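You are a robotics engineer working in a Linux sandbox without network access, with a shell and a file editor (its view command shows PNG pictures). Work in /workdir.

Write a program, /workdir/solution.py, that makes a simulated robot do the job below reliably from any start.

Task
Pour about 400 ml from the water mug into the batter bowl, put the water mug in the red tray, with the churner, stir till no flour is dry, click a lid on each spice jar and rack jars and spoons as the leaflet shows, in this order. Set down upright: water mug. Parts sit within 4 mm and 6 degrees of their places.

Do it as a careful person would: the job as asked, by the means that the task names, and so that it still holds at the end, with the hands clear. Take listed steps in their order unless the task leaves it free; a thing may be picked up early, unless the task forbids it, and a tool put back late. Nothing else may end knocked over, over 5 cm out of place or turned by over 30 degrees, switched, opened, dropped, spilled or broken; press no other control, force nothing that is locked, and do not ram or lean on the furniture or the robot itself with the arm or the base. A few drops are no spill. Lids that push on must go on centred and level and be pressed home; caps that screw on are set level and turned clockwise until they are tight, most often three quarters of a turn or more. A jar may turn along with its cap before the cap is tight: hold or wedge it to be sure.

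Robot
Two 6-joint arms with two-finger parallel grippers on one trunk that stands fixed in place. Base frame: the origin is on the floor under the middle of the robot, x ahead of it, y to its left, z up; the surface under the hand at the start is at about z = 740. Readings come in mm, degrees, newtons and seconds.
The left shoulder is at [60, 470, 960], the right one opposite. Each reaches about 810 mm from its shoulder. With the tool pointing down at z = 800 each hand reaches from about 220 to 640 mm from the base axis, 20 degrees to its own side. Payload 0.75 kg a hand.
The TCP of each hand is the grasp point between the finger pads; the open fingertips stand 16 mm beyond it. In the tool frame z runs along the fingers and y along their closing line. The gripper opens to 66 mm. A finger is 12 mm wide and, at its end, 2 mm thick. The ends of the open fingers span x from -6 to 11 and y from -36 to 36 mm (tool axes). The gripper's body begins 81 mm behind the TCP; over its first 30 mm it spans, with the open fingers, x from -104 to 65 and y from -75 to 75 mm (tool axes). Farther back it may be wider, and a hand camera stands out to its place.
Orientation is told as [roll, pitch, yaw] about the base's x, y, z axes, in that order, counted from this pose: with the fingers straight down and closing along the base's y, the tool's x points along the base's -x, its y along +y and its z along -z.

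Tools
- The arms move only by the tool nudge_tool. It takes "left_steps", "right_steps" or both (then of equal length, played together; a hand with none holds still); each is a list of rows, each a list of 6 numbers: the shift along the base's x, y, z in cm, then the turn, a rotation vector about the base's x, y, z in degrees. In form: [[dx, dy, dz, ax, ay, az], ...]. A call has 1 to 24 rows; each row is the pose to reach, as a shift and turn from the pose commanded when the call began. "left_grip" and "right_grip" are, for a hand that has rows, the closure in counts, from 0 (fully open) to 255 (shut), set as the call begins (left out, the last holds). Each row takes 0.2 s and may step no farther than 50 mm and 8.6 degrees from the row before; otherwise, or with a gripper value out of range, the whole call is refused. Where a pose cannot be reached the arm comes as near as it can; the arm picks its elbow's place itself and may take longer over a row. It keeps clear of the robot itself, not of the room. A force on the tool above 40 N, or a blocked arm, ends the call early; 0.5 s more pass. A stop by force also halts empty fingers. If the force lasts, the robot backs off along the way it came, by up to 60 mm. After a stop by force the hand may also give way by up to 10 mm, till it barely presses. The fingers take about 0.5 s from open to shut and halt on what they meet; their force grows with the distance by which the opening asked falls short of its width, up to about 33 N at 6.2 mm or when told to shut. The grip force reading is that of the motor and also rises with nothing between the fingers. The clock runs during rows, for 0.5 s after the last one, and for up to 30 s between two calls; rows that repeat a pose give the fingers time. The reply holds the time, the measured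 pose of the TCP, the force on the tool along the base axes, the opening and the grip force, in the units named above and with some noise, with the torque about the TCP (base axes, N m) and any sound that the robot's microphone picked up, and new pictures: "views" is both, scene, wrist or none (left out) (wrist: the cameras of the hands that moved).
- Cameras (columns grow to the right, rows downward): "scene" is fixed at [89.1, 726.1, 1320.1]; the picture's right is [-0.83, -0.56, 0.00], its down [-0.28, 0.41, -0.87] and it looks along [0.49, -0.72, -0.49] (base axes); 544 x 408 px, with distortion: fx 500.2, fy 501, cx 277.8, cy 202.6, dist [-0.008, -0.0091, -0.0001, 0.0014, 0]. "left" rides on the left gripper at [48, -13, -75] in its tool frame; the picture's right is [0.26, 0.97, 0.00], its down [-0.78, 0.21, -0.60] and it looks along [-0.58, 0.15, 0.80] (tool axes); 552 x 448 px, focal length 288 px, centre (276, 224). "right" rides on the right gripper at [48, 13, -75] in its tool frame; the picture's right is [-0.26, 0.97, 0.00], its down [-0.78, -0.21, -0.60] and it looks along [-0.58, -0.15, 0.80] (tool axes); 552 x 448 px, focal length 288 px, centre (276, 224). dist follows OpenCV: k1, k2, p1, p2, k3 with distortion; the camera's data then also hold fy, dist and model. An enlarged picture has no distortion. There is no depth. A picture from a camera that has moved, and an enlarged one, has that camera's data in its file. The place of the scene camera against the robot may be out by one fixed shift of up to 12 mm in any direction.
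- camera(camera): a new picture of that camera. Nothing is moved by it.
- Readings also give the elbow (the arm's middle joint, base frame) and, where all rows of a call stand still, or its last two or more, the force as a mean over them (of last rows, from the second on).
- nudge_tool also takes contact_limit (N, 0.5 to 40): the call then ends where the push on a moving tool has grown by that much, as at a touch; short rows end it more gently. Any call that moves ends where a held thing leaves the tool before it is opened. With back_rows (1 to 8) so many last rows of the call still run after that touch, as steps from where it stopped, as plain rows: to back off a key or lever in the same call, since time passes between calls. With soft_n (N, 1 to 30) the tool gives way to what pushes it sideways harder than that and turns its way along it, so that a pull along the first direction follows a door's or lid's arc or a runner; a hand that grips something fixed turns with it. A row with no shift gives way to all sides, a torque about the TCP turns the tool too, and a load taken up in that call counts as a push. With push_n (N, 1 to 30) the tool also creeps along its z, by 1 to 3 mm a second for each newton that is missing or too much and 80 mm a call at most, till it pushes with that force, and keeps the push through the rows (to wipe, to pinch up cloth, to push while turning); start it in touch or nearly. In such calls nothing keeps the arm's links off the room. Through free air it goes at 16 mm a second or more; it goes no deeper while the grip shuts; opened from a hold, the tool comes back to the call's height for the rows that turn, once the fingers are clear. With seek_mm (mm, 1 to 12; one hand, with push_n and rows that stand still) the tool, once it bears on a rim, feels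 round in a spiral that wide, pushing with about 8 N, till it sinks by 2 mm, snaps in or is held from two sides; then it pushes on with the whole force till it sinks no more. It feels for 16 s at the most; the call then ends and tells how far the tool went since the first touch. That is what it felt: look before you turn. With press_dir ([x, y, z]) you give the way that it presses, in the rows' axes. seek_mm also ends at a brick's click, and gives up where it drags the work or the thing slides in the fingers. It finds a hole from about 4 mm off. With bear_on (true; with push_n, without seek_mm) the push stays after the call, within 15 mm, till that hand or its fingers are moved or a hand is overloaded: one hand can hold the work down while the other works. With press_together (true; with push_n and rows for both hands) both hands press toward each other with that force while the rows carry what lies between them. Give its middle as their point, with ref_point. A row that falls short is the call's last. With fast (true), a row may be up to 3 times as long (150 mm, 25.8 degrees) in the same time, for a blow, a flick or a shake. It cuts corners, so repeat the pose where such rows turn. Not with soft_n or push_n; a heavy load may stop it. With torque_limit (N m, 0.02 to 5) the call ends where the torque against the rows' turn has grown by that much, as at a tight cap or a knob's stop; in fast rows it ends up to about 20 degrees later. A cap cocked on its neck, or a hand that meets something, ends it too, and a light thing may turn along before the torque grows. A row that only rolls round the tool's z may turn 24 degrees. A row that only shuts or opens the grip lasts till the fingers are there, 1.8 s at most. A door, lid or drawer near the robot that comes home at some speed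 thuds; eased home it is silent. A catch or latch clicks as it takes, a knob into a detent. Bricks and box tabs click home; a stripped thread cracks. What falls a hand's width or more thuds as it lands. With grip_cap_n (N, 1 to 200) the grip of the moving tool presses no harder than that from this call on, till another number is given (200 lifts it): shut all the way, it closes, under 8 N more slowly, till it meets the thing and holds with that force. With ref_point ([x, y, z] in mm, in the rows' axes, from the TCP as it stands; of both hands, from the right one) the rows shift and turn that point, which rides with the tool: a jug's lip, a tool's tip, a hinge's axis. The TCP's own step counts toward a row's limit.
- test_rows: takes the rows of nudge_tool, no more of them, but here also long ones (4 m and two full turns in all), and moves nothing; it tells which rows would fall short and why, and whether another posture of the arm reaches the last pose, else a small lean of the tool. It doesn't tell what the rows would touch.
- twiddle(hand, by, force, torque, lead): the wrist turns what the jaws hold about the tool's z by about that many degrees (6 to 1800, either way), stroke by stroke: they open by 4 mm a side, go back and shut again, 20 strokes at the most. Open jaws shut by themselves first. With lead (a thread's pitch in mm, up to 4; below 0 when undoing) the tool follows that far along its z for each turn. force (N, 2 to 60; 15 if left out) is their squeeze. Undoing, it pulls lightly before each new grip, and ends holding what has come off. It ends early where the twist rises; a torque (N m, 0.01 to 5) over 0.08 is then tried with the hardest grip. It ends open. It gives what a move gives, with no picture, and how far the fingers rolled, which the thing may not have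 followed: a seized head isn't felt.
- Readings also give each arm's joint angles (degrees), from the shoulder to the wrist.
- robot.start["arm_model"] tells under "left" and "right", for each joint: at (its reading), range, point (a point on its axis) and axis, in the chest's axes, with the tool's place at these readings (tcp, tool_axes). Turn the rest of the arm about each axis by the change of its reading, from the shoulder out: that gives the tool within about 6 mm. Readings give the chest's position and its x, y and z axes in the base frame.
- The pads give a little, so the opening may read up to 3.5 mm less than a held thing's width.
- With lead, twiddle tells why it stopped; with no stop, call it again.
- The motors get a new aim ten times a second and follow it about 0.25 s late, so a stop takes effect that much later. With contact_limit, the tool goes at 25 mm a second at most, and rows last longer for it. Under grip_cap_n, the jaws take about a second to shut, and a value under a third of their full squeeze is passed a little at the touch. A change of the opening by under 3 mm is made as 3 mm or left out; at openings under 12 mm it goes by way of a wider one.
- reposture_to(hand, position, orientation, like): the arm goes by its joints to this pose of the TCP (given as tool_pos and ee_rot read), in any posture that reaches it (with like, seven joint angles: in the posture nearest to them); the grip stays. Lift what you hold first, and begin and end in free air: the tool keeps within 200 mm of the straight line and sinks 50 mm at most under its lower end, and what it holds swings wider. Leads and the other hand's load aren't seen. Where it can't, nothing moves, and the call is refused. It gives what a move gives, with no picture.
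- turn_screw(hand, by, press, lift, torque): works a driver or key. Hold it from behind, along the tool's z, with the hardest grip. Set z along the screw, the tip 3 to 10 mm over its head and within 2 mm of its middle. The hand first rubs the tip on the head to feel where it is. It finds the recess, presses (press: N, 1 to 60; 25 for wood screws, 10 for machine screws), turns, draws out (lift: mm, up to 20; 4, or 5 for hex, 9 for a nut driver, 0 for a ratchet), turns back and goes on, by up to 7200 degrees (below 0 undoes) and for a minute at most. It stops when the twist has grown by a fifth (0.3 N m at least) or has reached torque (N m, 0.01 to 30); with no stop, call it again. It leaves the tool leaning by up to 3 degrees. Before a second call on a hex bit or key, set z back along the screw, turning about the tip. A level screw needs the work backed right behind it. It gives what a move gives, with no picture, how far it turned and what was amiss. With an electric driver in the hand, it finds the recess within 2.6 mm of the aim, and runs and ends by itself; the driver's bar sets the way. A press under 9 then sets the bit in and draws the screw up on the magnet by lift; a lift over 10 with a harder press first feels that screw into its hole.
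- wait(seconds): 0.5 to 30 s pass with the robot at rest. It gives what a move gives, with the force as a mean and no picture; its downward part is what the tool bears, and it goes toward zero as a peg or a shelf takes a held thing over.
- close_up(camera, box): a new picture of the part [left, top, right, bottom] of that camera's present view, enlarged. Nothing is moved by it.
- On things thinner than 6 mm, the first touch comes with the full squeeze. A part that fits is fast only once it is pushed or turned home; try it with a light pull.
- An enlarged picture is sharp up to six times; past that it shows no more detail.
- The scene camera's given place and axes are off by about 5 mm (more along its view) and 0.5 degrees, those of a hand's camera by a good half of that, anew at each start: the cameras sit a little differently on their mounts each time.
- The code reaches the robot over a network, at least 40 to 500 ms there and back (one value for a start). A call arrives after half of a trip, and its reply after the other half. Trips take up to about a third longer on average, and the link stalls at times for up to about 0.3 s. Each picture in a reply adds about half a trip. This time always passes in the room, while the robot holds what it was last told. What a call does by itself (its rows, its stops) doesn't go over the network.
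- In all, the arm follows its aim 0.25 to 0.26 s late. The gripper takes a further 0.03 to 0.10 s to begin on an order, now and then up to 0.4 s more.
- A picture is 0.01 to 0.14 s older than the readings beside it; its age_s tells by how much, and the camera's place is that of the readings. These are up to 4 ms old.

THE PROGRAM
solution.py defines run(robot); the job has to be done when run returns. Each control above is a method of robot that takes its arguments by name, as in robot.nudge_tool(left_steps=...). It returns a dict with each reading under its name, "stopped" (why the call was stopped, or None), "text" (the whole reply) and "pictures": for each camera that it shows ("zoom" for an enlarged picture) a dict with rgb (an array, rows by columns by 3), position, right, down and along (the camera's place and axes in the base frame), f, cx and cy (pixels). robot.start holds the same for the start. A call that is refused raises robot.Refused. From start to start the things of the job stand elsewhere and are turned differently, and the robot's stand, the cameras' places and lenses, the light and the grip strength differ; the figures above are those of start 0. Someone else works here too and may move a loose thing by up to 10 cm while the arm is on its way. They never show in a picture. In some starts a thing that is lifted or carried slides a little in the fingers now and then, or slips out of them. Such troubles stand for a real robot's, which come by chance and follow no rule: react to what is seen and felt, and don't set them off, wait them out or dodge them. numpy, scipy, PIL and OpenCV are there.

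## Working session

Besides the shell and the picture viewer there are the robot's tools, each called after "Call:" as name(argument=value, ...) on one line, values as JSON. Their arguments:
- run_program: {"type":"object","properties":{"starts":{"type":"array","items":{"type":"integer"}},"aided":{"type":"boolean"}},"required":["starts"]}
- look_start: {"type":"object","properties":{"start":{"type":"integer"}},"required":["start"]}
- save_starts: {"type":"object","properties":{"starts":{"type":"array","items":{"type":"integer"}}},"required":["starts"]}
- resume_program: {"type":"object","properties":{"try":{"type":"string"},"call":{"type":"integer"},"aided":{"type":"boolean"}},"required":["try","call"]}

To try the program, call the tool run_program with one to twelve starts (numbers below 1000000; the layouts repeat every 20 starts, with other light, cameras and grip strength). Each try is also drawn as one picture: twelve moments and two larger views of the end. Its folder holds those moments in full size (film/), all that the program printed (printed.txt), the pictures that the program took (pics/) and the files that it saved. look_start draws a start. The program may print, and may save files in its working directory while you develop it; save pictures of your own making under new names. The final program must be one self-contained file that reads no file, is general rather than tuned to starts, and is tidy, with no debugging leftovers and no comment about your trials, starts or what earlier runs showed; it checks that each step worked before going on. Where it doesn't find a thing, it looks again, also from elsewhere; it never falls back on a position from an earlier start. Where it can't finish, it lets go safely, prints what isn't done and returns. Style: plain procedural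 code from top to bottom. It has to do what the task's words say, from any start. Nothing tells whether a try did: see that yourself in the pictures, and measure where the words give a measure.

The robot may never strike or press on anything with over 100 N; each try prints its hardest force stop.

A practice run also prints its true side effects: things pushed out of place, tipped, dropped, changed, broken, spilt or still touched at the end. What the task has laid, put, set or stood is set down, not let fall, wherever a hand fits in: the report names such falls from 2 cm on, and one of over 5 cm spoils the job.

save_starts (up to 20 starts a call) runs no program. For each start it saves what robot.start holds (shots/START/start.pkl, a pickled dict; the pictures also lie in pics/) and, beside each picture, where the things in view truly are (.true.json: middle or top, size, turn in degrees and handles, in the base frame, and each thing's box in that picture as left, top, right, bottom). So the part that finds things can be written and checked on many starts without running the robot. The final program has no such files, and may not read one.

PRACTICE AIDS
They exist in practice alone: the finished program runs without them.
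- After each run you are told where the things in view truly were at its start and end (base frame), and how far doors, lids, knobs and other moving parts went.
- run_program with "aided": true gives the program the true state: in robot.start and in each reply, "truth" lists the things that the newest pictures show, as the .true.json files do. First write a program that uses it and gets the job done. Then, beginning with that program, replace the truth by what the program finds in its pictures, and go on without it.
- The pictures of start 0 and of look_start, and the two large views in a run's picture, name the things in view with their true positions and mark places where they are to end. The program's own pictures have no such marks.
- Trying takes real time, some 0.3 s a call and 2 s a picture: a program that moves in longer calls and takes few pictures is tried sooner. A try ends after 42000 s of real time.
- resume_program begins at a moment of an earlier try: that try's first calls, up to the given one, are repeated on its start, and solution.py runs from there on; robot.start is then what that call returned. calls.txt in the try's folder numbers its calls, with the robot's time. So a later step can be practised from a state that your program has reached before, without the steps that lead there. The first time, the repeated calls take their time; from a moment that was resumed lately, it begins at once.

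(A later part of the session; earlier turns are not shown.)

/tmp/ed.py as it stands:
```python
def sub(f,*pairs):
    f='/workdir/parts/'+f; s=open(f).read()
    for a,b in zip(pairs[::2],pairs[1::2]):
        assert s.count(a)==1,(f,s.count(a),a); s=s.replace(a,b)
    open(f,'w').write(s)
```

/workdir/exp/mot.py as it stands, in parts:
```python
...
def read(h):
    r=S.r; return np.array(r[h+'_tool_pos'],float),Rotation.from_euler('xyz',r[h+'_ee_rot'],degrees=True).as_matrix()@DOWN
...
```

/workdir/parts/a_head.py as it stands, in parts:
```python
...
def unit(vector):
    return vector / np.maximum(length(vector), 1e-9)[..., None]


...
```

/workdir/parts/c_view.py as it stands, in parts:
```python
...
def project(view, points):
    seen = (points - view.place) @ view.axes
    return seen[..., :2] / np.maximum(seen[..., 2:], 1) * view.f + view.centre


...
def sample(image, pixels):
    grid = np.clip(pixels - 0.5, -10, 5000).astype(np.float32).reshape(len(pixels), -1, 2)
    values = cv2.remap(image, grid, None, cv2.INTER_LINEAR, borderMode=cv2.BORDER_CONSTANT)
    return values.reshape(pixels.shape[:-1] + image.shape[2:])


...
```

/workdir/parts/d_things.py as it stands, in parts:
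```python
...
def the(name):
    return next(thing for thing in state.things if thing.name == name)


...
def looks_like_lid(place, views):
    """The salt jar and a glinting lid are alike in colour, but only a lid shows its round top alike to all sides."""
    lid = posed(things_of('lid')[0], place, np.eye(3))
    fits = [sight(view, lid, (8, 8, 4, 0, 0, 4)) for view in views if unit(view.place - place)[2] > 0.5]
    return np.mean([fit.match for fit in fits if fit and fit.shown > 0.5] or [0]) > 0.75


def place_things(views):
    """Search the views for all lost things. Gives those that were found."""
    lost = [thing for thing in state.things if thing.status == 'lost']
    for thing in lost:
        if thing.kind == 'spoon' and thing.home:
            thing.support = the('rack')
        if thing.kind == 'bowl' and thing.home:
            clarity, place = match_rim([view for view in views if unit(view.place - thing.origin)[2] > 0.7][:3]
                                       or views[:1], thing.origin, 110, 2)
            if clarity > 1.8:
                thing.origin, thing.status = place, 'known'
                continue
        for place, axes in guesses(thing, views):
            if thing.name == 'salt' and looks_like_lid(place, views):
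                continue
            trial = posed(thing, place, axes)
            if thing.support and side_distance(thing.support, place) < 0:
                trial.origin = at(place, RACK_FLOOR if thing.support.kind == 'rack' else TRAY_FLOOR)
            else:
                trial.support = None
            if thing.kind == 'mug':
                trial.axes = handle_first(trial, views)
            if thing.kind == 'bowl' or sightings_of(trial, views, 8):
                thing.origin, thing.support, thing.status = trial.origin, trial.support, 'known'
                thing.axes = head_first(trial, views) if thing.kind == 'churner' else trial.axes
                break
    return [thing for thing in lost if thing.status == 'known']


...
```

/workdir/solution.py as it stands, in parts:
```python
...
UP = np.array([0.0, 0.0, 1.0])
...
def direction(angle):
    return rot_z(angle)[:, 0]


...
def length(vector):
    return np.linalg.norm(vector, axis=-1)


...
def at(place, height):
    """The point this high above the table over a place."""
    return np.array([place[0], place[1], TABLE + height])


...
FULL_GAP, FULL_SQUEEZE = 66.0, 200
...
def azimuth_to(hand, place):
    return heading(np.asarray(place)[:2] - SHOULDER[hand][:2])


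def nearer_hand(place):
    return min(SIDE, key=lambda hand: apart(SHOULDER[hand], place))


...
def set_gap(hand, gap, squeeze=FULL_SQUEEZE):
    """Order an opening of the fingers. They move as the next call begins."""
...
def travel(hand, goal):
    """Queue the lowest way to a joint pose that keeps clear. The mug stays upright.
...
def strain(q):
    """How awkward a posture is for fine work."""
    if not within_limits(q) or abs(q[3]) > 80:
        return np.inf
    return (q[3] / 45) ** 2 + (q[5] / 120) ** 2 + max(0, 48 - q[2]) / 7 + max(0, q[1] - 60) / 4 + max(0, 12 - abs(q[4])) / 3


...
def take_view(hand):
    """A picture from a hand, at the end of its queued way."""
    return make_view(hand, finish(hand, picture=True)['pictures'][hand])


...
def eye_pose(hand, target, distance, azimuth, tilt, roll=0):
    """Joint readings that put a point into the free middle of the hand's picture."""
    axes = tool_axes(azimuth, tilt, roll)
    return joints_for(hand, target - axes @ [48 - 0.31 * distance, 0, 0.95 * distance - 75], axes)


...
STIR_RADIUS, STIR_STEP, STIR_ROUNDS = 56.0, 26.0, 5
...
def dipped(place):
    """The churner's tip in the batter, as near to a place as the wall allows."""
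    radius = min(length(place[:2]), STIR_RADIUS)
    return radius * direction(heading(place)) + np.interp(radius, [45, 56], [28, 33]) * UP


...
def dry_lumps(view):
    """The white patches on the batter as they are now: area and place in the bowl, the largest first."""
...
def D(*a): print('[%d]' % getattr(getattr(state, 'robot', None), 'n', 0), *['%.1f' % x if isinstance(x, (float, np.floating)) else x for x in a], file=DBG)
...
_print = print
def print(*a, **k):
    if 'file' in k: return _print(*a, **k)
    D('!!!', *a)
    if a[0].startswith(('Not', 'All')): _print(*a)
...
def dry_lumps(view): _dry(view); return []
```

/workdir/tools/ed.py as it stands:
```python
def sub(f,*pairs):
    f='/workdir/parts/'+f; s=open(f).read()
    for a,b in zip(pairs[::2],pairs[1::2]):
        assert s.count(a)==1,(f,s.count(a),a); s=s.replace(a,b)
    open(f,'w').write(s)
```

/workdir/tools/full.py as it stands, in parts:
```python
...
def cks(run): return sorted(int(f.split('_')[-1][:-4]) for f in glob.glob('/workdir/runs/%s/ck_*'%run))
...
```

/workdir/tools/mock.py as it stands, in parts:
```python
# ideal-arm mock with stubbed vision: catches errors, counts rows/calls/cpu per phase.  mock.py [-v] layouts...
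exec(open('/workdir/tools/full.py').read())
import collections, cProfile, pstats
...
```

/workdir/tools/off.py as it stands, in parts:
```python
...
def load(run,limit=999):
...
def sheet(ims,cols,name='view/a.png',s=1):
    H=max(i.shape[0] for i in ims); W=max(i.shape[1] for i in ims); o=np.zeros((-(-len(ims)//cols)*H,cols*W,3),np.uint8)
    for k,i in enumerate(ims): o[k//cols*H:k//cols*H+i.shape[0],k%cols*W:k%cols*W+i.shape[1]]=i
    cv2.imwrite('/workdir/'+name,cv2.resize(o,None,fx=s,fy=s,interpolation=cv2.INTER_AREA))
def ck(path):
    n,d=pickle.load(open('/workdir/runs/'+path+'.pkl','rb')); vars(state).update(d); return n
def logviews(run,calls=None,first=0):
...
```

```bash
cd /workdir; cat > /tmp/ed1.py <<'E'
exec(open('/workdir/tools/ed.py').read())
sub('d_things.py', "if thing.name == 'salt' and looks_like_lid(place, views):", "if thing.name == 'salt' and not thing.home and looks_like_lid(place, views):")
E
python /tmp/ed1.py
python - <<'E'
import pickle
st,log=pickle.load(open('/workdir/runs/029_start128/log.pkl','rb'))
print([ (t['name'],t.get('centre')) for t in st['truth'] if 'salt' in t['name']])
E
cat > exp/wet.py <<'E'
# wet variant: stirring patterns by start number, a steep look afterwards
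WALL = 122
try: START = int(os.getcwd().split('start')[-1])
except ValueError: START = 0
def planet(loops, laps):
    places = [60 * UP]
    for t in np.arange(0, loops, 1 / 7):
        way = 360 * t / loops
        places.append(dipped(STIR_RADIUS / 2 * (direction(way) - direction(way + 360 * t))))
    places += [dipped(28 * direction(0))]
    places += [dipped(STIR_RADIUS * direction(a)) for a in np.arange(0, 360 * laps + 1, 360 / 14)]
    return places
_spiral = spiral
def spiral():
    v = 'ACBC'[START % 4]; p = _spiral() if v == 'A' else planet(12, 2) if v == 'C' else planet(7, 1)
    D('VARIANT', v, len(p)); return p
_back = put_churner_back
def put_churner_back():
    _back()
    b = the('bowl'); hand = nearer_hand(b.origin); set_gap(hand, FULL_GAP)
    poses = [eye_pose(hand, at(b.origin, 45), 270, azimuth_to(hand, b.origin), tilt) for tilt in range(0, 40, 6)]
    travel(hand, min(poses, key=lambda q: strain(q) + abs(q[1] + q[2] + q[4] - 180) / 10))
    D('STEEP'); dry_lumps(take_view(hand)); raise RuntimeError('enough')
E
cat tools/mk.sh; tools/mk.sh exp/wet.py; python - <<'E'
import os; os.chdir('/workdir')
exec(open('solution.py').read())
for f in (_spiral, lambda: planet(12,2), lambda: planet(7,1)):
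    p=np.array(f()); print(len(p), length(np.diff(p,axis=0)).max(), length(np.diff(p,axis=0)).mean(), length(p[:,:2]).max())
print(np.array(planet(12,2))[:16].round())
E
```

```text
[('salt jar', [314.0, 67.0, 769.0])]
#!/bin/bash
cd /workdir; cat parts/[a-z]_*.py parts/dbg.py "$@" > solution.py; python -c "import solution"
[0] !!! 115 33.5 23.1 56.0
Traceback (most recent call last):
  File "<stdin>", line 4, in <module>
  File "<string>", line 2529, in print
AttributeError: 'int' object has no attribute 'startswith'
```

```bash
cd /workdir; python - <<'E'
import os; os.chdir('/workdir')
exec(open('solution.py').read())
for f in (_spiral, lambda: planet(12,2), lambda: planet(7,1)):
    p=np.array(f()); _print(len(p), length(np.diff(p,axis=0)).max(), length(np.diff(p,axis=0)).mean(), length(p[:,:2]).max())
E
cat dev_switch
```

```text
115 33.52610922848042 23.107237630147903 56.00000000000001
115 32.0 26.053609523199885 56.00000000000001
66 32.0 27.183250407005385 56.00000000000001
dry
```

Call:
run_program(starts=[141,144,146,147,148,150,151,155,156,157,158,159], aided=true)

```text
start 141: the program ran to its end; ended at 335 s after 130 calls; force stops 0; side effects: none; picture: runs/030_start141/film.png
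truly, at the start (base frame, mm): water mug middle [452.0, 331.0, 805.0], turned -158.0 degrees; batter bowl middle [584.0, 63.0, 780.0], turned -93.0 degrees; mug tray top [622.0, 250.0, 745.0], turned -107.0 degrees; churner middle [450.0, 113.0, 756.0], turned 2.0 degrees; teak spice rack middle [629.0, -243.0, 754.0], turned -91.0 degrees; turmeric jar middle [485.0, -251.0, 769.0], turned 86.0 degrees; chilli jar middle [295.0, 39.0, 769.0], turned 12.0 degrees; mustard jar middle [509.0, -318.0, 769.0], turned 88.0 degrees; salt jar middle [402.0, -280.0, 769.0], turned 46.0 degrees; cumin jar middle [661.0, -519.0, 769.0], turned 92.0 degrees; coriander jar middle [280.0, -264.0, 769.0], turned -162.0 degrees; tasting spoon middle [422.0, -583.0, 758.0], turned 151.0 degrees; tasting spoon middle [570.0, -506.0, 758.0], turned -96.0 degrees; steel jar lid middle [317.0, -43.0, 747.0], turned 149.0 degrees; steel jar lid middle [463.0, -87.0, 747.0], turned 103.0 degrees; steel jar lid middle [490.0, -165.0, 747.0], turned 172.0 degrees
truly, at the end (base frame, mm): water mug middle [607.0, 245.0, 810.0], turned -159.0 degrees; batter bowl middle [584.0, 63.0, 780.0], turned -92.0 degrees; churner middle [558.0, 94.0, 879.0], turned -46.0 degrees; teak spice rack middle [629.0, -243.0, 754.0], turned -91.0 degrees; turmeric jar middle [308.0, -136.0, 769.0], turned 82.0 degrees; chilli jar middle [295.0, 39.0, 769.0], turned 12.0 degrees; mustard jar middle [509.0, -318.0, 769.0], turned 88.0 degrees; salt jar middle [402.0, -280.0, 769.0], turned 46.0 degrees; cumin jar middle [510.0, -536.0, 769.0], turned 89.0 degrees; coriander jar middle [280.0, -264.0, 769.0], turned -162.0 degrees; tasting spoon middle [422.0, -583.0, 758.0], turned 151.0 degrees;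 tasting spoon middle [570.0, -506.0, 758.0], turned -96.0 degrees; steel jar lid middle [317.0, -43.0, 747.0], turned 149.0 degrees; steel jar lid middle [463.0, -87.0, 747.0], turned 103.0 degrees; steel jar lid middle [490.0, -165.0, 747.0], turned 172.0 degrees; steel jar lid middle [445.0, -469.0, 747.0], turned 68.0 degrees
CRASH

start 144: the program ran to its end; ended at 437 s after 149 calls; force stops 0; side effects: none; picture: runs/030_start144/film.png
truly, at the start (base frame, mm): water mug middle [464.0, 339.0, 805.0], turned -172.0 degrees; batter bowl middle [553.0, 109.0, 780.0], turned -87.0 degrees; mug tray top [667.0, 327.0, 745.0], turned -80.0 degrees; churner middle [405.0, 146.0, 756.0], turned -1.0 degrees; teak spice rack middle [637.0, -170.0, 754.0], turned -94.0 degrees; turmeric jar middle [486.0, -286.0, 769.0], turned -118.0 degrees; chilli jar middle [405.0, -283.0, 769.0], turned -146.0 degrees; mustard jar middle [435.0, -365.0, 769.0], turned -110.0 degrees; salt jar middle [499.0, -155.0, 769.0], turned -151.0 degrees; cumin jar middle [364.0, -516.0, 769.0], turned -37.0 degrees; coriander jar middle [418.0, -106.0, 769.0], turned 131.0 degrees; tasting spoon middle [651.0, -429.0, 758.0], turned -92.0 degrees; tasting spoon middle [573.0, -435.0, 758.0], turned -84.0 degrees; steel jar lid middle [413.0, -9.0, 747.0], turned -88.0 degrees; steel jar lid middle [240.0, -202.0, 747.0], turned -165.0 degrees; steel jar lid middle [302.0, 68.0, 747.0], turned 28.0 degrees
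truly, at the end (base frame, mm): water mug middle [644.0, 329.0, 810.0], turned 169.0 degrees; batter bowl middle [553.0, 109.0, 780.0], turned -87.0 degrees; churner middle [576.0, 135.0, 959.0], turned -38.0 degrees; teak spice rack middle [625.0, -176.0, 754.0], turned -95.0 degrees; turmeric jar middle [426.0, -188.0, 769.0], turned -174.0 degrees; chilli jar middle [405.0, -283.0, 769.0], turned -146.0 degrees; mustard jar middle [435.0, -365.0, 769.0], turned -110.0 degrees; salt jar middle [499.0, -155.0, 769.0], turned -151.0 degrees; cumin jar middle [364.0, -516.0, 769.0], turned -37.0 degrees; coriander jar middle [418.0, -106.0, 769.0], turned 131.0 degrees; tasting spoon middle [641.0, -428.0, 758.0], turned -131.0 degrees; tasting spoon middle [573.0, -435.0, 758.0], turned -84.0 degrees; steel jar lid middle [413.0, -9.0, 747.0], turned -88.0 degrees; steel jar lid middle [240.0, -202.0, 747.0], turned -165.0 degrees; steel jar lid middle [302.0, 68.0, 747.0], turned 28.0 degrees; steel jar lid middle [322.0, -176.0, 747.0], turned 66.0 degrees
CRASH

start 146: the program ran to its end; ended at 446 s after 162 calls; force stops 0; side effects: none; picture: runs/030_start146/film.png
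truly, at the start (base frame, mm): water mug middle [466.0, 435.0, 805.0], turned 74.0 degrees; batter bowl middle [673.0, 148.0, 780.0], turned -83.0 degrees; mug tray top [680.0, 334.0, 745.0], turned -84.0 degrees; churner middle [441.0, 163.0, 756.0], turned 3.0 degrees; teak spice rack middle [669.0, -143.0, 754.0], turned -90.0 degrees; turmeric jar middle [297.0, -296.0, 769.0], turned -66.0 degrees; chilli jar middle [346.0, 114.0, 769.0], turned -40.0 degrees; mustard jar middle [550.0, -386.0, 769.0], turned 149.0 degrees; salt jar middle [524.0, -157.0, 769.0], turned -151.0 degrees; cumin jar middle [314.0, -117.0, 769.0], turned -115.0 degrees; coriander jar middle [521.0, 67.0, 769.0], turned 93.0 degrees; tasting spoon middle [742.0, -396.0, 758.0], turned -70.0 degrees; tasting spoon middle [640.0, -406.0, 758.0], turned -96.0 degrees; steel jar lid middle [537.0, -299.0, 747.0], turned -26.0 degrees; steel jar lid middle [362.0, -32.0, 747.0], turned 98.0 degrees; steel jar lid middle [461.0, -44.0, 747.0], turned 43.0 degrees
truly, at the end (base frame, mm): water mug middle [693.0, 355.0, 810.0], turned 65.0 degrees; batter bowl middle [673.0, 149.0, 780.0], turned -82.0 degrees; mug tray top [680.0, 333.0, 745.0], turned -84.0 degrees; churner middle [697.0, 176.0, 960.0], turned -28.0 degrees; teak spice rack middle [638.0, -159.0, 754.0], turned -82.0 degrees; turmeric jar middle [458.0, -489.0, 769.0], turned -105.0 degrees; chilli jar middle [332.0, -212.0, 769.0], turned -52.0 degrees; mustard jar middle [550.0, -386.0, 769.0], turned 149.0 degrees; salt jar middle [405.0, -165.0, 769.0], turned -144.0 degrees; cumin jar middle [314.0, -117.0, 769.0], turned -115.0 degrees; coriander jar middle [278.0, 10.0, 769.0], turned 70.0 degrees; tasting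 spoon middle [742.0, -396.0, 758.0], turned -70.0 degrees; tasting spoon middle [640.0, -406.0, 758.0], turned -96.0 degrees; steel jar lid middle [537.0, -299.0, 747.0], turned -26.0 degrees; steel jar lid middle [362.0, -32.0, 747.0], turned 98.0 degrees; steel jar lid middle [461.0, -44.0, 747.0], turned 43.0 degrees
CRASH

start 147: the program ran to its end; ended at 347 s after 138 calls; force stops 0; side effects: none; picture: runs/030_start147/film.png
truly, at the start (base frame, mm): water mug middle [501.0, 367.0, 805.0], turned -84.0 degrees; batter bowl middle [604.0, 107.0, 780.0], turned -98.0 degrees; mug tray top [691.0, 313.0, 745.0], turned -87.0 degrees; churner middle [383.0, 139.0, 756.0], turned 4.0 degrees; teak spice rack middle [620.0, -179.0, 754.0], turned -90.0 degrees; turmeric jar middle [484.0, -315.0, 769.0], turned 178.0 degrees; chilli jar middle [445.0, -83.0, 769.0], turned -78.0 degrees; mustard jar middle [518.0, -385.0, 769.0], turned 163.0 degrees; salt jar middle [612.0, -394.0, 769.0], turned -70.0 degrees; cumin jar middle [279.0, -38.0, 769.0], turned 77.0 degrees; coriander jar middle [312.0, 42.0, 769.0], turned -66.0 degrees; tasting spoon middle [651.0, -507.0, 758.0], turned -16.0 degrees; tasting spoon middle [481.0, -516.0, 758.0], turned -145.0 degrees; steel jar lid middle [306.0, -124.0, 747.0], turned -106.0 degrees; steel jar lid middle [481.0, -177.0, 747.0], turned -127.0 degrees; steel jar lid middle [302.0, -212.0, 747.0], turned 1.0 degrees
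truly, at the end (base frame, mm): water mug middle [697.0, 293.0, 810.0], turned -85.0 degrees; batter bowl middle [604.0, 107.0, 780.0], turned -97.0 degrees; mug tray top [691.0, 314.0, 745.0], turned -87.0 degrees; churner middle [658.0, 110.0, 884.0], turned -38.0 degrees; teak spice rack middle [620.0, -179.0, 754.0], turned -90.0 degrees; turmeric jar middle [484.0, -315.0, 769.0], turned 178.0 degrees; chilli jar middle [445.0, -83.0, 769.0], turned -78.0 degrees; mustard jar middle [518.0, -385.0, 769.0], turned 163.0 degrees; salt jar middle [612.0, -394.0, 769.0], turned -70.0 degrees; cumin jar middle [279.0, -38.0, 769.0], turned 77.0 degrees; coriander jar middle [312.0, 42.0, 769.0], turned -66.0 degrees; tasting spoon middle [630.0, -515.0, 758.0], turned -171.0 degrees; tasting spoon middle [481.0, -516.0, 758.0], turned -145.0 degrees; steel jar lid middle [306.0, -124.0, 747.0], turned -106.0 degrees; steel jar lid middle [481.0, -177.0, 747.0], turned -127.0 degrees; steel jar lid middle [302.0, -212.0, 747.0], turned 1.0 degrees
CRASH

start 148: the program ran to its end; ended at 416 s after 164 calls; force stops 2, the hardest at 40 N; side effects: none; picture: runs/030_start148/film.png
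truly, at the start (base frame, mm): water mug middle [506.0, 306.0, 805.0], turned -77.0 degrees; batter bowl middle [578.0, 101.0, 780.0], turned -93.0 degrees; mug tray top [721.0, 303.0, 745.0], turned -82.0 degrees; churner middle [401.0, 161.0, 756.0], turned 2.0 degrees; teak spice rack middle [642.0, -174.0, 754.0], turned -91.0 degrees; turmeric jar middle [454.0, -194.0, 769.0], turned -19.0 degrees; chilli jar middle [340.0, 178.0, 769.0], turned -170.0 degrees; mustard jar middle [764.0, -499.0, 769.0], turned 57.0 degrees; salt jar middle [314.0, 67.0, 769.0], turned -67.0 degrees; cumin jar middle [334.0, -221.0, 769.0], turned 47.0 degrees; coriander jar middle [420.0, -115.0, 769.0], turned -136.0 degrees; tasting spoon middle [593.0, -433.0, 758.0], turned 147.0 degrees; tasting spoon middle [489.0, -489.0, 758.0], turned 95.0 degrees; steel jar lid middle [512.0, -111.0, 747.0], turned -56.0 degrees; steel jar lid middle [332.0, -63.0, 747.0], turned -64.0 degrees; steel jar lid middle [249.0, -77.0, 747.0], turned 59.0 degrees
truly, at the end (base frame, mm): water mug middle [731.0, 281.0, 810.0], turned -78.0 degrees; batter bowl middle [578.0, 101.0, 780.0], turned -93.0 degrees; mug tray top [721.0, 303.0, 745.0], turned -82.0 degrees; churner middle [532.0, 76.0, 888.0], turned -32.0 degrees; teak spice rack middle [634.0, -179.0, 754.0], turned -91.0 degrees; turmeric jar middle [454.0, -194.0, 769.0], turned -19.0 degrees; chilli jar middle [312.0, -142.0, 769.0], turned 169.0 degrees; mustard jar middle [582.0, -543.0, 769.0], turned 52.0 degrees; salt jar middle [314.0, 67.0, 769.0], turned -67.0 degrees; cumin jar middle [334.0, -221.0, 769.0], turned 47.0 degrees; coriander jar middle [420.0, -115.0, 769.0], turned -136.0 degrees; tasting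 spoon middle [593.0, -433.0, 758.0], turned 147.0 degrees; tasting spoon middle [489.0, -489.0, 758.0], turned 95.0 degrees; steel jar lid middle [512.0, -111.0, 747.0], turned -56.0 degrees; steel jar lid middle [332.0, -63.0, 747.0], turned -64.0 degrees; steel jar lid middle [249.0, -77.0, 747.0], turned 59.0 degrees
CRASH

start 150: the program ran to its end; ended at 304 s after 123 calls; force stops 0; side effects: none; picture: runs/030_start150/film.png
truly, at the start (base frame, mm): water mug middle [495.0, 242.0, 805.0], turned 120.0 degrees; batter bowl middle [547.0, 51.0, 780.0], turned -91.0 degrees; churner middle [367.0, 121.0, 756.0], turned 11.0 degrees; teak spice rack middle [616.0, -234.0, 754.0], turned -88.0 degrees; turmeric jar middle [405.0, -138.0, 769.0], turned 169.0 degrees; chilli jar middle [488.0, -91.0, 769.0], turned -84.0 degrees; mustard jar middle [219.0, -168.0, 769.0], turned 129.0 degrees; salt jar middle [493.0, -228.0, 769.0], turned 15.0 degrees; cumin jar middle [481.0, -357.0, 769.0], turned -136.0 degrees; coriander jar middle [284.0, 62.0, 769.0], turned 112.0 degrees; tasting spoon middle [690.0, -558.0, 758.0], turned -150.0 degrees; tasting spoon middle [538.0, -491.0, 758.0], turned 133.0 degrees; steel jar lid middle [418.0, -215.0, 747.0], turned 103.0 degrees; steel jar lid middle [315.0, -87.0, 747.0], turned 173.0 degrees; steel jar lid middle [317.0, -265.0, 747.0], turned 30.0 degrees; steel jar lid middle [400.0, -381.0, 747.0], turned -52.0 degrees
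truly, at the end (base frame, mm): water mug middle [653.0, 279.0, 810.0], turned 131.0 degrees; batter bowl middle [547.0, 51.0, 780.0], turned -90.0 degrees; churner middle [571.0, 73.0, 961.0], turned -43.0 degrees; teak spice rack middle [616.0, -234.0, 754.0], turned -88.0 degrees; turmeric jar middle [405.0, -138.0, 769.0], turned 169.0 degrees; chilli jar middle [488.0, -91.0, 769.0], turned -84.0 degrees; mustard jar middle [219.0, -168.0, 769.0], turned 129.0 degrees; salt jar middle [493.0, -228.0, 769.0], turned 15.0 degrees; cumin jar middle [481.0, -357.0, 769.0], turned -136.0 degrees; coriander jar middle [284.0, 62.0, 769.0], turned 112.0 degrees; tasting spoon middle [690.0, -558.0, 758.0], turned -150.0 degrees; tasting spoon middle [538.0, -491.0, 758.0], turned 133.0 degrees; steel jar lid middle [418.0, -215.0, 747.0], turned 103.0 degrees; steel jar lid middle [315.0, -87.0, 747.0], turned 173.0 degrees; steel jar lid middle [317.0, -265.0, 747.0], turned 30.0 degrees; steel jar lid middle [400.0, -381.0, 747.0], turned -52.0 degrees
CRASH

start 151: the program ran to its end; ended at 647 s after 232 calls; force stops 0; side effects: none; picture: runs/030_start151/film.png
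truly, at the start (base frame, mm): water mug middle [495.0, 392.0, 805.0], turned 120.0 degrees; batter bowl middle [614.0, 202.0, 780.0], turned -87.0 degrees; mug tray top [639.0, 379.0, 745.0], turned -88.0 degrees; churner middle [397.0, 266.0, 756.0], turned -3.0 degrees; teak spice rack middle [630.0, -90.0, 754.0], turned -90.0 degrees; turmeric jar middle [473.0, -75.0, 769.0], turned -62.0 degrees; chilli jar middle [474.0, 115.0, 769.0], turned 167.0 degrees; mustard jar middle [655.0, -290.0, 769.0], turned -102.0 degrees; salt jar middle [354.0, -73.0, 769.0], turned 115.0 degrees; cumin jar middle [512.0, -447.0, 769.0], turned 155.0 degrees; coriander jar middle [387.0, 72.0, 769.0], turned 81.0 degrees; tasting spoon middle [725.0, -437.0, 758.0], turned -13.0 degrees; tasting spoon middle [585.0, -331.0, 758.0], turned -88.0 degrees; steel jar lid middle [323.0, 285.0, 747.0], turned -25.0 degrees; steel jar lid middle [438.0, -2.0, 747.0], turned -108.0 degrees; steel jar lid middle [337.0, -158.0, 747.0], turned 128.0 degrees
truly, at the end (base frame, mm): water mug middle [633.0, 400.0, 810.0], turned 118.0 degrees; batter bowl middle [614.0, 202.0, 780.0], turned -87.0 degrees; mug tray top [640.0, 379.0, 745.0], turned -88.0 degrees; churner middle [658.0, 234.0, 886.0], turned -25.0 degrees; teak spice rack middle [630.0, -90.0, 754.0], turned -90.0 degrees; turmeric jar middle [430.0, -63.0, 769.0], turned -58.0 degrees; chilli jar middle [432.0, -138.0, 769.0], turned 154.0 degrees; mustard jar middle [655.0, -290.0, 769.0], turned -102.0 degrees; salt jar middle [354.0, -73.0, 769.0], turned 115.0 degrees; cumin jar middle [512.0, -447.0, 769.0], turned 155.0 degrees; coriander jar middle [407.0, -236.0, 769.0], turned 55.0 degrees; tasting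 spoon middle [713.0, -436.0, 758.0], turned 176.0 degrees; tasting spoon middle [583.0, -561.0, 758.0], turned 166.0 degrees; steel jar lid middle [281.0, -88.0, 747.0], turned -34.0 degrees; steel jar lid middle [279.0, -14.0, 747.0], turned -119.0 degrees; steel jar lid middle [337.0, -158.0, 747.0], turned 128.0 degrees
CRASH

start 155: the program ran to its end; ended at 389 s after 161 calls; force stops 0; side effects: none; picture: runs/030_start155/film.png
truly, at the start (base frame, mm): water mug middle [518.0, 511.0, 805.0], turned -176.0 degrees; batter bowl middle [615.0, 210.0, 780.0], turned -97.0 degrees; mug tray top [678.0, 405.0, 745.0], turned -92.0 degrees; churner middle [440.0, 274.0, 756.0], turned -3.0 degrees; teak spice rack middle [608.0, -70.0, 754.0], turned -92.0 degrees; turmeric jar middle [275.0, -353.0, 769.0], turned 85.0 degrees; chilli jar middle [320.0, -42.0, 769.0], turned -151.0 degrees; mustard jar middle [514.0, -448.0, 769.0], turned 148.0 degrees; salt jar middle [649.0, -332.0, 769.0], turned -161.0 degrees; cumin jar middle [420.0, -111.0, 769.0], turned 8.0 degrees; coriander jar middle [376.0, 44.0, 769.0], turned 92.0 degrees; tasting spoon middle [748.0, -425.0, 758.0], turned -154.0 degrees; tasting spoon middle [569.0, -342.0, 758.0], turned -77.0 degrees; steel jar lid middle [331.0, 397.0, 747.0], turned 14.0 degrees; steel jar lid middle [417.0, -195.0, 747.0], turned -88.0 degrees; steel jar lid middle [346.0, 130.0, 747.0], turned -156.0 degrees
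truly, at the end (base frame, mm): water mug middle [661.0, 402.0, 810.0], turned 179.0 degrees; batter bowl middle [615.0, 210.0, 780.0], turned -97.0 degrees; mug tray top [678.0, 405.0, 745.0], turned -92.0 degrees; churner middle [583.0, 255.0, 889.0], turned -30.0 degrees; teak spice rack middle [579.0, -92.0, 754.0], turned -85.0 degrees; turmeric jar middle [359.0, -263.0, 769.0], turned 92.0 degrees; chilli jar middle [320.0, -42.0, 769.0], turned -151.0 degrees; mustard jar middle [514.0, -448.0, 769.0], turned 148.0 degrees; salt jar middle [584.0, -512.0, 769.0], turned -179.0 degrees; cumin jar middle [420.0, -111.0, 769.0], turned 8.0 degrees; coriander jar middle [385.0, 15.0, 769.0], turned 89.0 degrees; tasting spoon middle [748.0, -425.0, 758.0], turned -154.0 degrees; tasting spoon middle [569.0, -342.0, 758.0], turned -77.0 degrees; steel jar lid middle [284.0, 37.0, 747.0], turned -33.0 degrees; steel jar lid middle [417.0, -195.0, 747.0], turned -88.0 degrees; steel jar lid middle [332.0, -114.0, 747.0], turned -96.0 degrees
CRASH

start 156: the program ran to its end; ended at 480 s after 185 calls; force stops 0; side effects: none; picture: runs/030_start156/film.png
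truly, at the start (base frame, mm): water mug middle [492.0, 319.0, 805.0], turned 8.0 degrees; batter bowl middle [569.0, 17.0, 780.0], turned -89.0 degrees; mug tray top [719.0, 194.0, 745.0], turned -84.0 degrees; churner middle [372.0, 91.0, 756.0], turned 11.0 degrees; teak spice rack middle [638.0, -289.0, 754.0], turned -97.0 degrees; turmeric jar middle [243.0, -156.0, 769.0], turned 6.0 degrees; chilli jar middle [494.0, -131.0, 769.0], turned -106.0 degrees; mustard jar middle [503.0, -365.0, 769.0], turned 97.0 degrees; salt jar middle [481.0, -202.0, 769.0], turned -16.0 degrees; cumin jar middle [307.0, -498.0, 769.0], turned 83.0 degrees; coriander jar middle [370.0, -257.0, 769.0], turned 43.0 degrees; tasting spoon middle [653.0, -544.0, 758.0], turned -101.0 degrees; tasting spoon middle [546.0, -570.0, 758.0], turned -55.0 degrees; steel jar lid middle [462.0, -298.0, 747.0], turned 180.0 degrees; steel jar lid middle [498.0, -445.0, 747.0], turned -53.0 degrees; steel jar lid middle [315.0, -123.0, 747.0], turned -12.0 degrees
truly, at the end (base frame, mm): water mug middle [741.0, 186.0, 810.0], turned -21.0 degrees; batter bowl middle [569.0, 17.0, 780.0], turned -88.0 degrees; mug tray top [719.0, 194.0, 745.0], turned -84.0 degrees; churner middle [592.0, 44.0, 960.0], turned -42.0 degrees; teak spice rack middle [638.0, -289.0, 754.0], turned -97.0 degrees; turmeric jar middle [211.0, -107.0, 769.0], turned 8.0 degrees; chilli jar middle [494.0, -131.0, 769.0], turned -106.0 degrees; mustard jar middle [503.0, -365.0, 769.0], turned 97.0 degrees; salt jar middle [481.0, -202.0, 769.0], turned -16.0 degrees; cumin jar middle [307.0, -498.0, 769.0], turned 83.0 degrees; coriander jar middle [370.0, -257.0, 769.0], turned 43.0 degrees; tasting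 spoon middle [637.0, -536.0, 758.0], turned 175.0 degrees; tasting spoon middle [546.0, -570.0, 758.0], turned -55.0 degrees; steel jar lid middle [462.0, -298.0, 747.0], turned 180.0 degrees; steel jar lid middle [498.0, -445.0, 747.0], turned -53.0 degrees; steel jar lid middle [315.0, -123.0, 747.0], turned -12.0 degrees
CRASH

start 157: the program ran to its end; ended at 476 s after 172 calls; force stops 0; side effects: none; picture: runs/030_start157/film.png
truly, at the start (base frame, mm): water mug middle [442.0, 376.0, 805.0], turned -138.0 degrees; batter bowl middle [582.0, 102.0, 780.0], turned -92.0 degrees; mug tray top [675.0, 295.0, 745.0], turned -75.0 degrees; churner middle [441.0, 143.0, 756.0], turned -1.0 degrees; teak spice rack middle [615.0, -174.0, 754.0], turned -92.0 degrees; turmeric jar middle [450.0, -532.0, 769.0], turned 0.0 degrees; chilli jar middle [346.0, 101.0, 769.0], turned -161.0 degrees; mustard jar middle [426.0, -453.0, 769.0], turned 153.0 degrees; salt jar middle [408.0, -115.0, 769.0], turned 93.0 degrees; cumin jar middle [745.0, -354.0, 769.0], turned 118.0 degrees; coriander jar middle [490.0, -49.0, 769.0], turned 71.0 degrees; tasting spoon middle [720.0, -441.0, 758.0], turned -4.0 degrees; tasting spoon middle [334.0, -156.0, 758.0], turned 86.0 degrees; steel jar lid middle [525.0, 257.0, 747.0], turned -87.0 degrees; steel jar lid middle [242.0, -176.0, 747.0], turned -78.0 degrees; steel jar lid middle [469.0, -227.0, 747.0], turned -65.0 degrees
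truly, at the end (base frame, mm): water mug middle [660.0, 285.0, 810.0], turned -161.0 degrees; batter bowl middle [582.0, 102.0, 780.0], turned -91.0 degrees; churner middle [599.0, 128.0, 877.0], turned -43.0 degrees; teak spice rack middle [615.0, -174.0, 754.0], turned -92.0 degrees; turmeric jar middle [450.0, -532.0, 769.0], turned 0.0 degrees; chilli jar middle [275.0, 62.0, 769.0], turned 175.0 degrees; mustard jar middle [426.0, -453.0, 769.0], turned 153.0 degrees; salt jar middle [408.0, -115.0, 769.0], turned 93.0 degrees; cumin jar middle [555.0, -586.0, 769.0], turned 111.0 degrees; coriander jar middle [275.0, -85.0, 769.0], turned 87.0 degrees; tasting spoon middle [700.0, -444.0, 758.0], turned -175.0 degrees; tasting spoon middle [334.0, -156.0, 758.0], turned 86.0 degrees; steel jar lid middle [324.0, -10.0, 747.0], turned -108.0 degrees; steel jar lid middle [242.0, -176.0, 747.0], turned -78.0 degrees; steel jar lid middle [469.0, -227.0, 747.0], turned -65.0 degrees; steel jar lid middle [527.0, -471.0, 747.0], turned -35.0 degrees
CRASH

start 158: the program ran to its end; ended at 380 s after 151 calls; force stops 0; side effects: none; picture: runs/030_start158/film.png
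truly, at the start (base frame, mm): water mug middle [459.0, 351.0, 805.0], turned -76.0 degrees; batter bowl middle [590.0, 99.0, 780.0], turned -82.0 degrees; mug tray top [648.0, 315.0, 745.0], turned -55.0 degrees; churner middle [443.0, 151.0, 756.0], turned 3.0 degrees; teak spice rack middle [643.0, -186.0, 754.0], turned -86.0 degrees; turmeric jar middle [322.0, -159.0, 769.0], turned -46.0 degrees; chilli jar middle [334.0, 8.0, 769.0], turned 25.0 degrees; mustard jar middle [513.0, -437.0, 769.0], turned -99.0 degrees; salt jar middle [465.0, -143.0, 769.0], turned -157.0 degrees; cumin jar middle [476.0, -514.0, 769.0], turned -149.0 degrees; coriander jar middle [466.0, -242.0, 769.0], turned -177.0 degrees; tasting spoon middle [692.0, -431.0, 758.0], turned -103.0 degrees; tasting spoon middle [603.0, -452.0, 758.0], turned -84.0 degrees; steel jar lid middle [462.0, -56.0, 747.0], turned -151.0 degrees; steel jar lid middle [253.0, -19.0, 747.0], turned 178.0 degrees; steel jar lid middle [507.0, -344.0, 747.0], turned 99.0 degrees
truly, at the end (base frame, mm): water mug middle [651.0, 294.0, 810.0], turned -80.0 degrees; batter bowl middle [590.0, 99.0, 780.0], turned -82.0 degrees; churner middle [450.0, 151.0, 771.0], turned 122.0 degrees; teak spice rack middle [636.0, -190.0, 754.0], turned -86.0 degrees; turmeric jar middle [322.0, -159.0, 769.0], turned -46.0 degrees; chilli jar middle [334.0, 8.0, 769.0], turned 25.0 degrees; mustard jar middle [513.0, -437.0, 769.0], turned -99.0 degrees; salt jar middle [465.0, -143.0, 769.0], turned -157.0 degrees; cumin jar middle [476.0, -514.0, 769.0], turned -149.0 degrees; coriander jar middle [466.0, -242.0, 769.0], turned -177.0 degrees; tasting spoon middle [683.0, -429.0, 758.0], turned -144.0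 degrees; tasting spoon middle [603.0, -452.0, 758.0], turned -84.0 degrees; steel jar lid middle [462.0, -56.0, 747.0], turned -151.0 degrees; steel jar lid middle [253.0, -19.0, 747.0], turned 178.0 degrees; steel jar lid middle [507.0, -344.0, 747.0], turned 99.0 degrees; steel jar lid middle [322.0, -410.0, 747.0], turned 102.0 degrees
CRASH

start 159: the program ran to its end; ended at 355 s after 147 calls; force stops 0; side effects: none; picture: runs/030_start159/film.png
truly, at the start (base frame, mm): water mug middle [545.0, 292.0, 805.0], turned 120.0 degrees; batter bowl middle [585.0, 101.0, 780.0], turned -4.0 degrees; mug tray top [742.0, 318.0, 745.0], turned -61.0 degrees; churner middle [427.0, 183.0, 756.0], turned -2.0 degrees; teak spice rack middle [694.0, -182.0, 754.0], turned -84.0 degrees; turmeric jar middle [335.0, -322.0, 769.0], turned 71.0 degrees; chilli jar middle [327.0, -139.0, 769.0], turned -7.0 degrees; mustard jar middle [351.0, -502.0, 769.0], turned 96.0 degrees; salt jar middle [568.0, -203.0, 769.0], turned -87.0 degrees; cumin jar middle [550.0, -324.0, 769.0], turned -163.0 degrees; coriander jar middle [356.0, 180.0, 769.0], turned 80.0 degrees; tasting spoon middle [511.0, -536.0, 758.0], turned -85.0 degrees; tasting spoon middle [621.0, -473.0, 758.0], turned -85.0 degrees; steel jar lid middle [313.0, -15.0, 747.0], turned 164.0 degrees; steel jar lid middle [473.0, -100.0, 747.0], turned -75.0 degrees; steel jar lid middle [397.0, -146.0, 747.0], turned -94.0 degrees
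truly, at the end (base frame, mm): water mug middle [732.0, 334.0, 810.0], turned 151.0 degrees; batter bowl middle [585.0, 101.0, 780.0], turned -4.0 degrees; churner middle [642.0, 102.0, 886.0], turned -35.0 degrees; teak spice rack middle [660.0, -198.0, 754.0], turned -75.0 degrees; turmeric jar middle [335.0, -322.0, 769.0], turned 71.0 degrees; chilli jar middle [327.0, -139.0, 769.0], turned -7.0 degrees; mustard jar middle [351.0, -502.0, 769.0], turned 96.0 degrees; salt jar middle [426.0, -294.0, 769.0], turned -89.0 degrees; cumin jar middle [550.0, -324.0, 769.0], turned -163.0 degrees; coriander jar middle [404.0, -46.0, 769.0], turned 68.0 degrees; tasting spoon middle [511.0, -536.0, 758.0], turned -85.0 degrees; tasting spoon middle [621.0, -473.0, 758.0], turned -85.0 degrees; steel jar lid middle [313.0, -15.0, 747.0], turned 164.0 degrees; steel jar lid middle [473.0, -100.0, 747.0], turned -75.0 degrees; steel jar lid middle [397.0, -146.0, 747.0], turned -94.0 degrees; steel jar lid middle [449.0, -381.0, 747.0], turned 37.0 degrees
CRASH
```

```bash
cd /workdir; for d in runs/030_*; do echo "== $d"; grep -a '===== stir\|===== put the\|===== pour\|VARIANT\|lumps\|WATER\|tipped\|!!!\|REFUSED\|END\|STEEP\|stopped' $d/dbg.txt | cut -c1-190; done
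```

```text
== runs/030_start141
[25] ===== pour the water sim 65.7 cpu 34.2 wall 4.0
[29] WATER 447.8
[49]   tipped sim 155.4 wall 32.1 4.3
[64] WATER 62.6
[64] ===== put the mug in the tray sim 182.3 cpu 37.1 wall 32.8
[100] ===== stir the batter sim 249.7 cpu 40.3 wall 34.3
[113] VARIANT C 115
[121]   lumps [(553, array([-16., -11.])), (525, array([13.,  9.])), (199, array([  4., -17.])), (37, array([61., 22.]))] sim 306.9 wall 84.1
[127]   lumps [(226, array([ 38., -20.])), (182, array([ 11., -44.])), (151, array([33., 40.])), (43, array([-14.,  32.]))] sim 322.4 wall 110.3
[130] END sim 334.6 cpu 43.5
== runs/030_start144
[25] ===== pour the water sim 76.7 cpu 34.4 wall 4.0
[29] WATER 438.6
[49]   tipped sim 174.6 wall 32.9 3.4
[65] WATER 53.0
[65] ===== put the mug in the tray sim 207.6 cpu 37.6 wall 33.7
[107] TEXT stopped in row 5 (right hand): the held thing left the tool; the commanded pose is now the measured one
[107] !!! While trying to bring the turmeric jar near: the right arm was stopped: stopped in row 5 (right hand): the held thing left the tool; the commanded pose is now the measured one.
[121] ===== stir the batter sim 351.7 cpu 48.0 wall 36.5
[136] VARIANT A 115
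[144]   lumps [(371, array([-55.,  28.])), (212, array([ 5., 61.])), (163, array([ 48., -15.])), (104, array([28., 50.])), (80, array([-59., -28.]))] sim 418.7 wall 95.1
    lumps = dry_lumps(view)
  File "solution.py", line 2014, in dry_lumps
[149] END sim 436.6 cpu 51.1
== runs/030_start146
[25] ===== pour the water sim 75.4 cpu 33.8 wall 4.0
[29] WATER 443.2
[51]   tipped sim 175.7 wall 33.0 4.4
[65] WATER 32.8
[65] ===== put the mug in the tray sim 204.8 cpu 36.4 wall 33.6
[135] ===== stir the batter sim 363.2 cpu 44.0 wall 37.3
[148] VARIANT B 66
[153]   lumps [(3228, array([-26.,   3.])), (1519, array([34., 38.])), (262, array([ 16., -53.])), (172, array([25.,  4.])), (123, array([ 50., -20.])), (107, array([50., -2.])), (76, array(
[153] VARIANT B 66
[159]   lumps [(46, array([ 7., 64.])), (30, array([-66.,  14.])), (15, array([57., 23.]))] sim 432.5 wall 105.7
    lumps = dry_lumps(view)
  File "solution.py", line 2014, in dry_lumps
[162] END sim 445.8 cpu 47.2
== runs/030_start147
[25] ===== pour the water sim 64.4 cpu 34.5 wall 4.0
[29] WATER 444.3
[49]   tipped sim 152.2 wall 32.2 4.1
[64] WATER 66.9
[64] ===== put the mug in the tray sim 178.8 cpu 37.1 wall 32.8
[111] ===== stir the batter sim 261.4 cpu 41.5 wall 34.5
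[124] VARIANT C 115
[132]   lumps [(1745, array([23., 14.])), (85, array([-60., -22.])), (49, array([ 56., -26.])), (19, array([-15.,  60.]))] sim 318.6 wall 84.7
[132] VARIANT C 115
[138] END sim 346.7 cpu 44.8
== runs/030_start148
[25] ===== pour the water sim 70.6 cpu 35.0 wall 4.1
[29] WATER 436.3
[50]   tipped sim 165.8 wall 33.0 4.4
[65] WATER 20.1
[65] ===== put the mug in the tray sim 195.2 cpu 38.0 wall 33.7
[103] TEXT stopped in row 3 (right hand): the force on the tool passed its limit at 40 N (the readings are from after the stop); the commanded pose is now the measured one
[103] !!! While trying to bring the mustard jar near: the right arm was stopped: stopped in row 3 (right hand): the force on the tool passed its limit at 40 N (the readings are from after th
[107] TEXT stopped in row 3 (right hand): the force on the tool passed its limit at 40 N (the readings are from after the stop); the commanded pose is now the measured one
[107] !!! While trying to bring the mustard jar near: the right arm was stopped: stopped in row 3 (right hand): the force on the tool passed its limit at 40 N (the readings are from after th
[137] ===== stir the batter sim 335.4 cpu 45.5 wall 36.5
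[149] VARIANT A 115
[157]   lumps [(474, array([43., 39.])), (350, array([-56.,  16.])), (293, array([ 42., -41.])), (130, array([61., 12.])), (53, array([ 58., -22.])), (51, array([-61., -24.])), (36, array([-
[163]   lumps [(205, array([32., 52.])), (33, array([-59., -29.])), (32, array([-36., -52.])), (22, array([-63., -14.])), (14, array([ 60., -12.]))] sim 409.8 wall 117.4
[164] END sim 415.9 cpu 48.8
== runs/030_start150
[25] ===== pour the water sim 64.6 cpu 34.6 wall 4.0
[29] WATER 438.6
[48]   tipped sim 150.7 wall 31.7 3.8
[62] WATER 25.4
[62] ===== put the mug in the tray sim 174.3 cpu 37.6 wall 32.3
[89] ===== stir the batter sim 221.9 cpu 39.2 wall 33.3
[104] VARIANT B 66
[110]   lumps [(3436, array([ 4., 12.])), (315, array([-59.,  16.])), (275, array([-46.,  -8.])), (158, array([29., 57.])), (106, array([-34., -38.])), (54, array([-53.,  37.])), (48, array(
[110] VARIANT B 66
[116]   lumps [(70, array([-30.,  14.])), (37, array([-65.,  11.])), (9, array([-22.,  60.]))] sim 284.2 wall 93.4
[120]   lumps [(9, array([38., 52.]))] sim 296.1 wall 110.8
[122]   lumps [] sim 300.7 wall 117.1
[122] ===== put the churner back sim 300.7 cpu 42.3 wall 117.1
[123] END sim 304.3 cpu 42.5
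== runs/030_start151
[25] ===== pour the water sim 76.7 cpu 34.9 wall 4.0
[29] WATER 440.9
[49]   tipped sim 175.0 wall 33.9 3.3
[63] WATER 20.1
[63] ===== put the mug in the tray sim 204.2 cpu 37.8 wall 34.6
[113] !!! While trying to draw the rack near: the mustard is not where it was.
[118] !!! While trying to draw the rack near: the mustard is not where it was.
[123] !!! While trying to draw the rack near: the mustard is not where it was.
[128] !!! While trying to draw the rack near: the mustard is not where it was.
[133] !!! While trying to draw the rack near: the mustard is not where it was.
[138] !!! While trying to draw the rack near: the mustard is not where it was.
[167] !!! While trying to bring the mustard jar near: the mustard is not where it was.
[172] !!! While trying to bring the mustard jar near: the mustard is not where it was.
[177] !!! While trying to bring the mustard jar near: the mustard is not where it was.
[206] ===== stir the batter sim 565.1 cpu 60.0 wall 42.7
[221] VARIANT C 115
[229]   lumps [(1292, array([-4., -5.])), (65, array([38., 33.])), (54, array([51., 28.])), (24, array([49., 38.]))] sim 633.5 wall 102.9
[232] END sim 647.2 cpu 62.9
== runs/030_start155
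[25] ===== pour the water sim 63.7 cpu 34.3 wall 3.5
[29] WATER 443.2
[49]   tipped sim 151.5 wall 31.7 3.9
[62] WATER 61.5
[62] ===== put the mug in the tray sim 173.7 cpu 38.2 wall 32.3
[135] ===== stir the batter sim 309.5 cpu 43.9 wall 35.2
[148] VARIANT C 115
[156]   lumps [(1102, array([15., 16.])), (577, array([-19.,  -0.])), (305, array([-57.,  -9.])), (230, array([58., 24.])), (44, array([ 29., -54.]))] sim 366.1 wall 86.4
[156] VARIANT C 115
[161] END sim 388.8 cpu 47.1
== runs/030_start156
[25] ===== pour the water sim 71.6 cpu 34.0 wall 3.9
[29] WATER 448.9
[51]   tipped sim 167.2 wall 32.9 3.6
[66] WATER 58.3
[66] ===== put the mug in the tray sim 194.9 cpu 36.8 wall 33.5
[97] !!! While trying to put the mug in the tray: the mug is off the middle of the tray.
[137] !!! While trying to bring the turmeric jar near: the turmeric is not where it was.
[144] !!! While trying to bring the turmeric jar near: the turmeric is not where it was.
[151] !!! While trying to bring the turmeric jar near: the turmeric is not where it was.
[151] ===== stir the batter sim 384.3 cpu 48.3 wall 38.4
[171] VARIANT A 115
[179]   lumps [(111, array([-64.,   5.])), (109, array([ 29., -49.])), (109, array([53., 22.])), (56, array([-39., -47.]))] sim 460.7 wall 94.1
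[185]   lumps [(17, array([-48.,  44.]))] sim 479.2 wall 122.0
[185] END sim 479.2 cpu 51.5
== runs/030_start157
[25] ===== pour the water sim 73.7 cpu 34.5 wall 4.2
[29] WATER 448.9
[50]   tipped sim 171.3 wall 33.6 4.0
[65] WATER 65.8
[65] ===== put the mug in the tray sim 202.5 cpu 37.4 wall 34.2
[130] !!! While trying to bring the chilli jar near: the chilli is not where it was.
[143] ===== stir the batter sim 390.6 cpu 47.6 wall 38.1
[157] VARIANT C 115
[165]   lumps [(438, array([ 9., 19.])), (421, array([  5., -27.])), (166, array([-57., -27.])), (159, array([52., 20.])), (24, array([48., -2.])), (17, array([ -9., -28.])), (12, array([38.
[171]   lumps [(125, array([-55., -24.])), (91, array([22., 37.])), (87, array([29., -7.])), (36, array([ 28., -40.])), (9, array([-57.,  31.]))] sim 469.4 wall 119.6
[172] END sim 475.7 cpu 50.7
== runs/030_start158
[25] ===== pour the water sim 66.7 cpu 34.2 wall 4.2
[29] WATER 444.3
[49]   tipped sim 156.9 wall 31.3 4.4
[64] WATER 58.3
[64] ===== put the mug in the tray sim 185.3 cpu 36.8 wall 32.1
[83] !!! While trying to put the mug in the tray: the mug is off the middle of the tray.
[119] ===== stir the batter sim 294.5 cpu 41.7 wall 34.6
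[133] VARIANT B 66
[139]   lumps [(4475, array([-2., 12.])), (397, array([-31., -43.])), (288, array([-32.,  48.])), (107, array([ -1., -60.])), (54, array([ 14., -57.]))] sim 342.9 wall 64.7
[139] VARIANT B 66
[145]   lumps [(163, array([-59., -10.]))] sim 362.0 wall 97.9
[147]   lumps [] sim 367.2 wall 105.5
[147] ===== put the churner back sim 367.2 cpu 44.4 wall 105.5
[151] END sim 379.6 cpu 44.9
== runs/030_start159
[25] ===== pour the water sim 63.4 cpu 33.8 wall 3.6
[29] WATER 444.3
[48]   tipped sim 148.8 wall 31.8 4.6
[62] WATER 62.6
[62] ===== put the mug in the tray sim 171.5 cpu 37.0 wall 32.4
[120] ===== stir the batter sim 275.0 cpu 42.0 wall 34.4
[133] VARIANT C 115
[141]   lumps [(1045, array([-5.,  1.])), (531, array([16., 23.])), (67, array([-44., -33.])), (52, array([ 45., -40.])), (9, array([-55., -35.]))] sim 326.5 wall 82.4
[141] VARIANT C 115
[147] END sim 354.6 cpu 45.2
```

```bash
cd /workdir; cat > /tmp/bw.py <<'E'
exec(open('/workdir/tools/full.py').read())
import re
ims=[]
for run in sorted(glob.glob('/workdir/runs/030_*')):
    run=run.split('/')[-1]; ck(run+'/ck_%d'%cks(run)[-1]); b=the('bowl').origin
    T=open('/workdir/runs/%s/dbg.txt'%run,errors='replace').read()
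    calls=[int(m) for m in re.findall(r'\[(\d+)\]   lumps',T)]; var=re.findall(r'VARIANT (\w)',T)[0]
    V=logviews(run,calls)
    spots = np.stack(np.meshgrid(*[np.arange(-95, 95,.9)] * 2, [42]), -1)[:, :, 0]
    for c,v in V.items():
        im=np.clip(sample(v.rgb,project(v,b+spots)),0,255).astype(np.uint8)[...,::-1].copy(); cv2.putText(im,run[-3:]+var+' c%d s%d'%(c,np.degrees(np.arccos(unit(v.place-at(b,42))[2]))),(3,15),0,.5,(0,0,255),1); ims.append(im)
sheet(ims,6)
E
python /tmp/bw.py
```

```text
Traceback (most recent call last):
  File "/tmp/bw.py", line 12, in <module>
    sheet(ims,6)
    ~~~~~^^^^^^^
  File "<string>", line 28, in sheet
ValueError: max() iterable argument is empty
```

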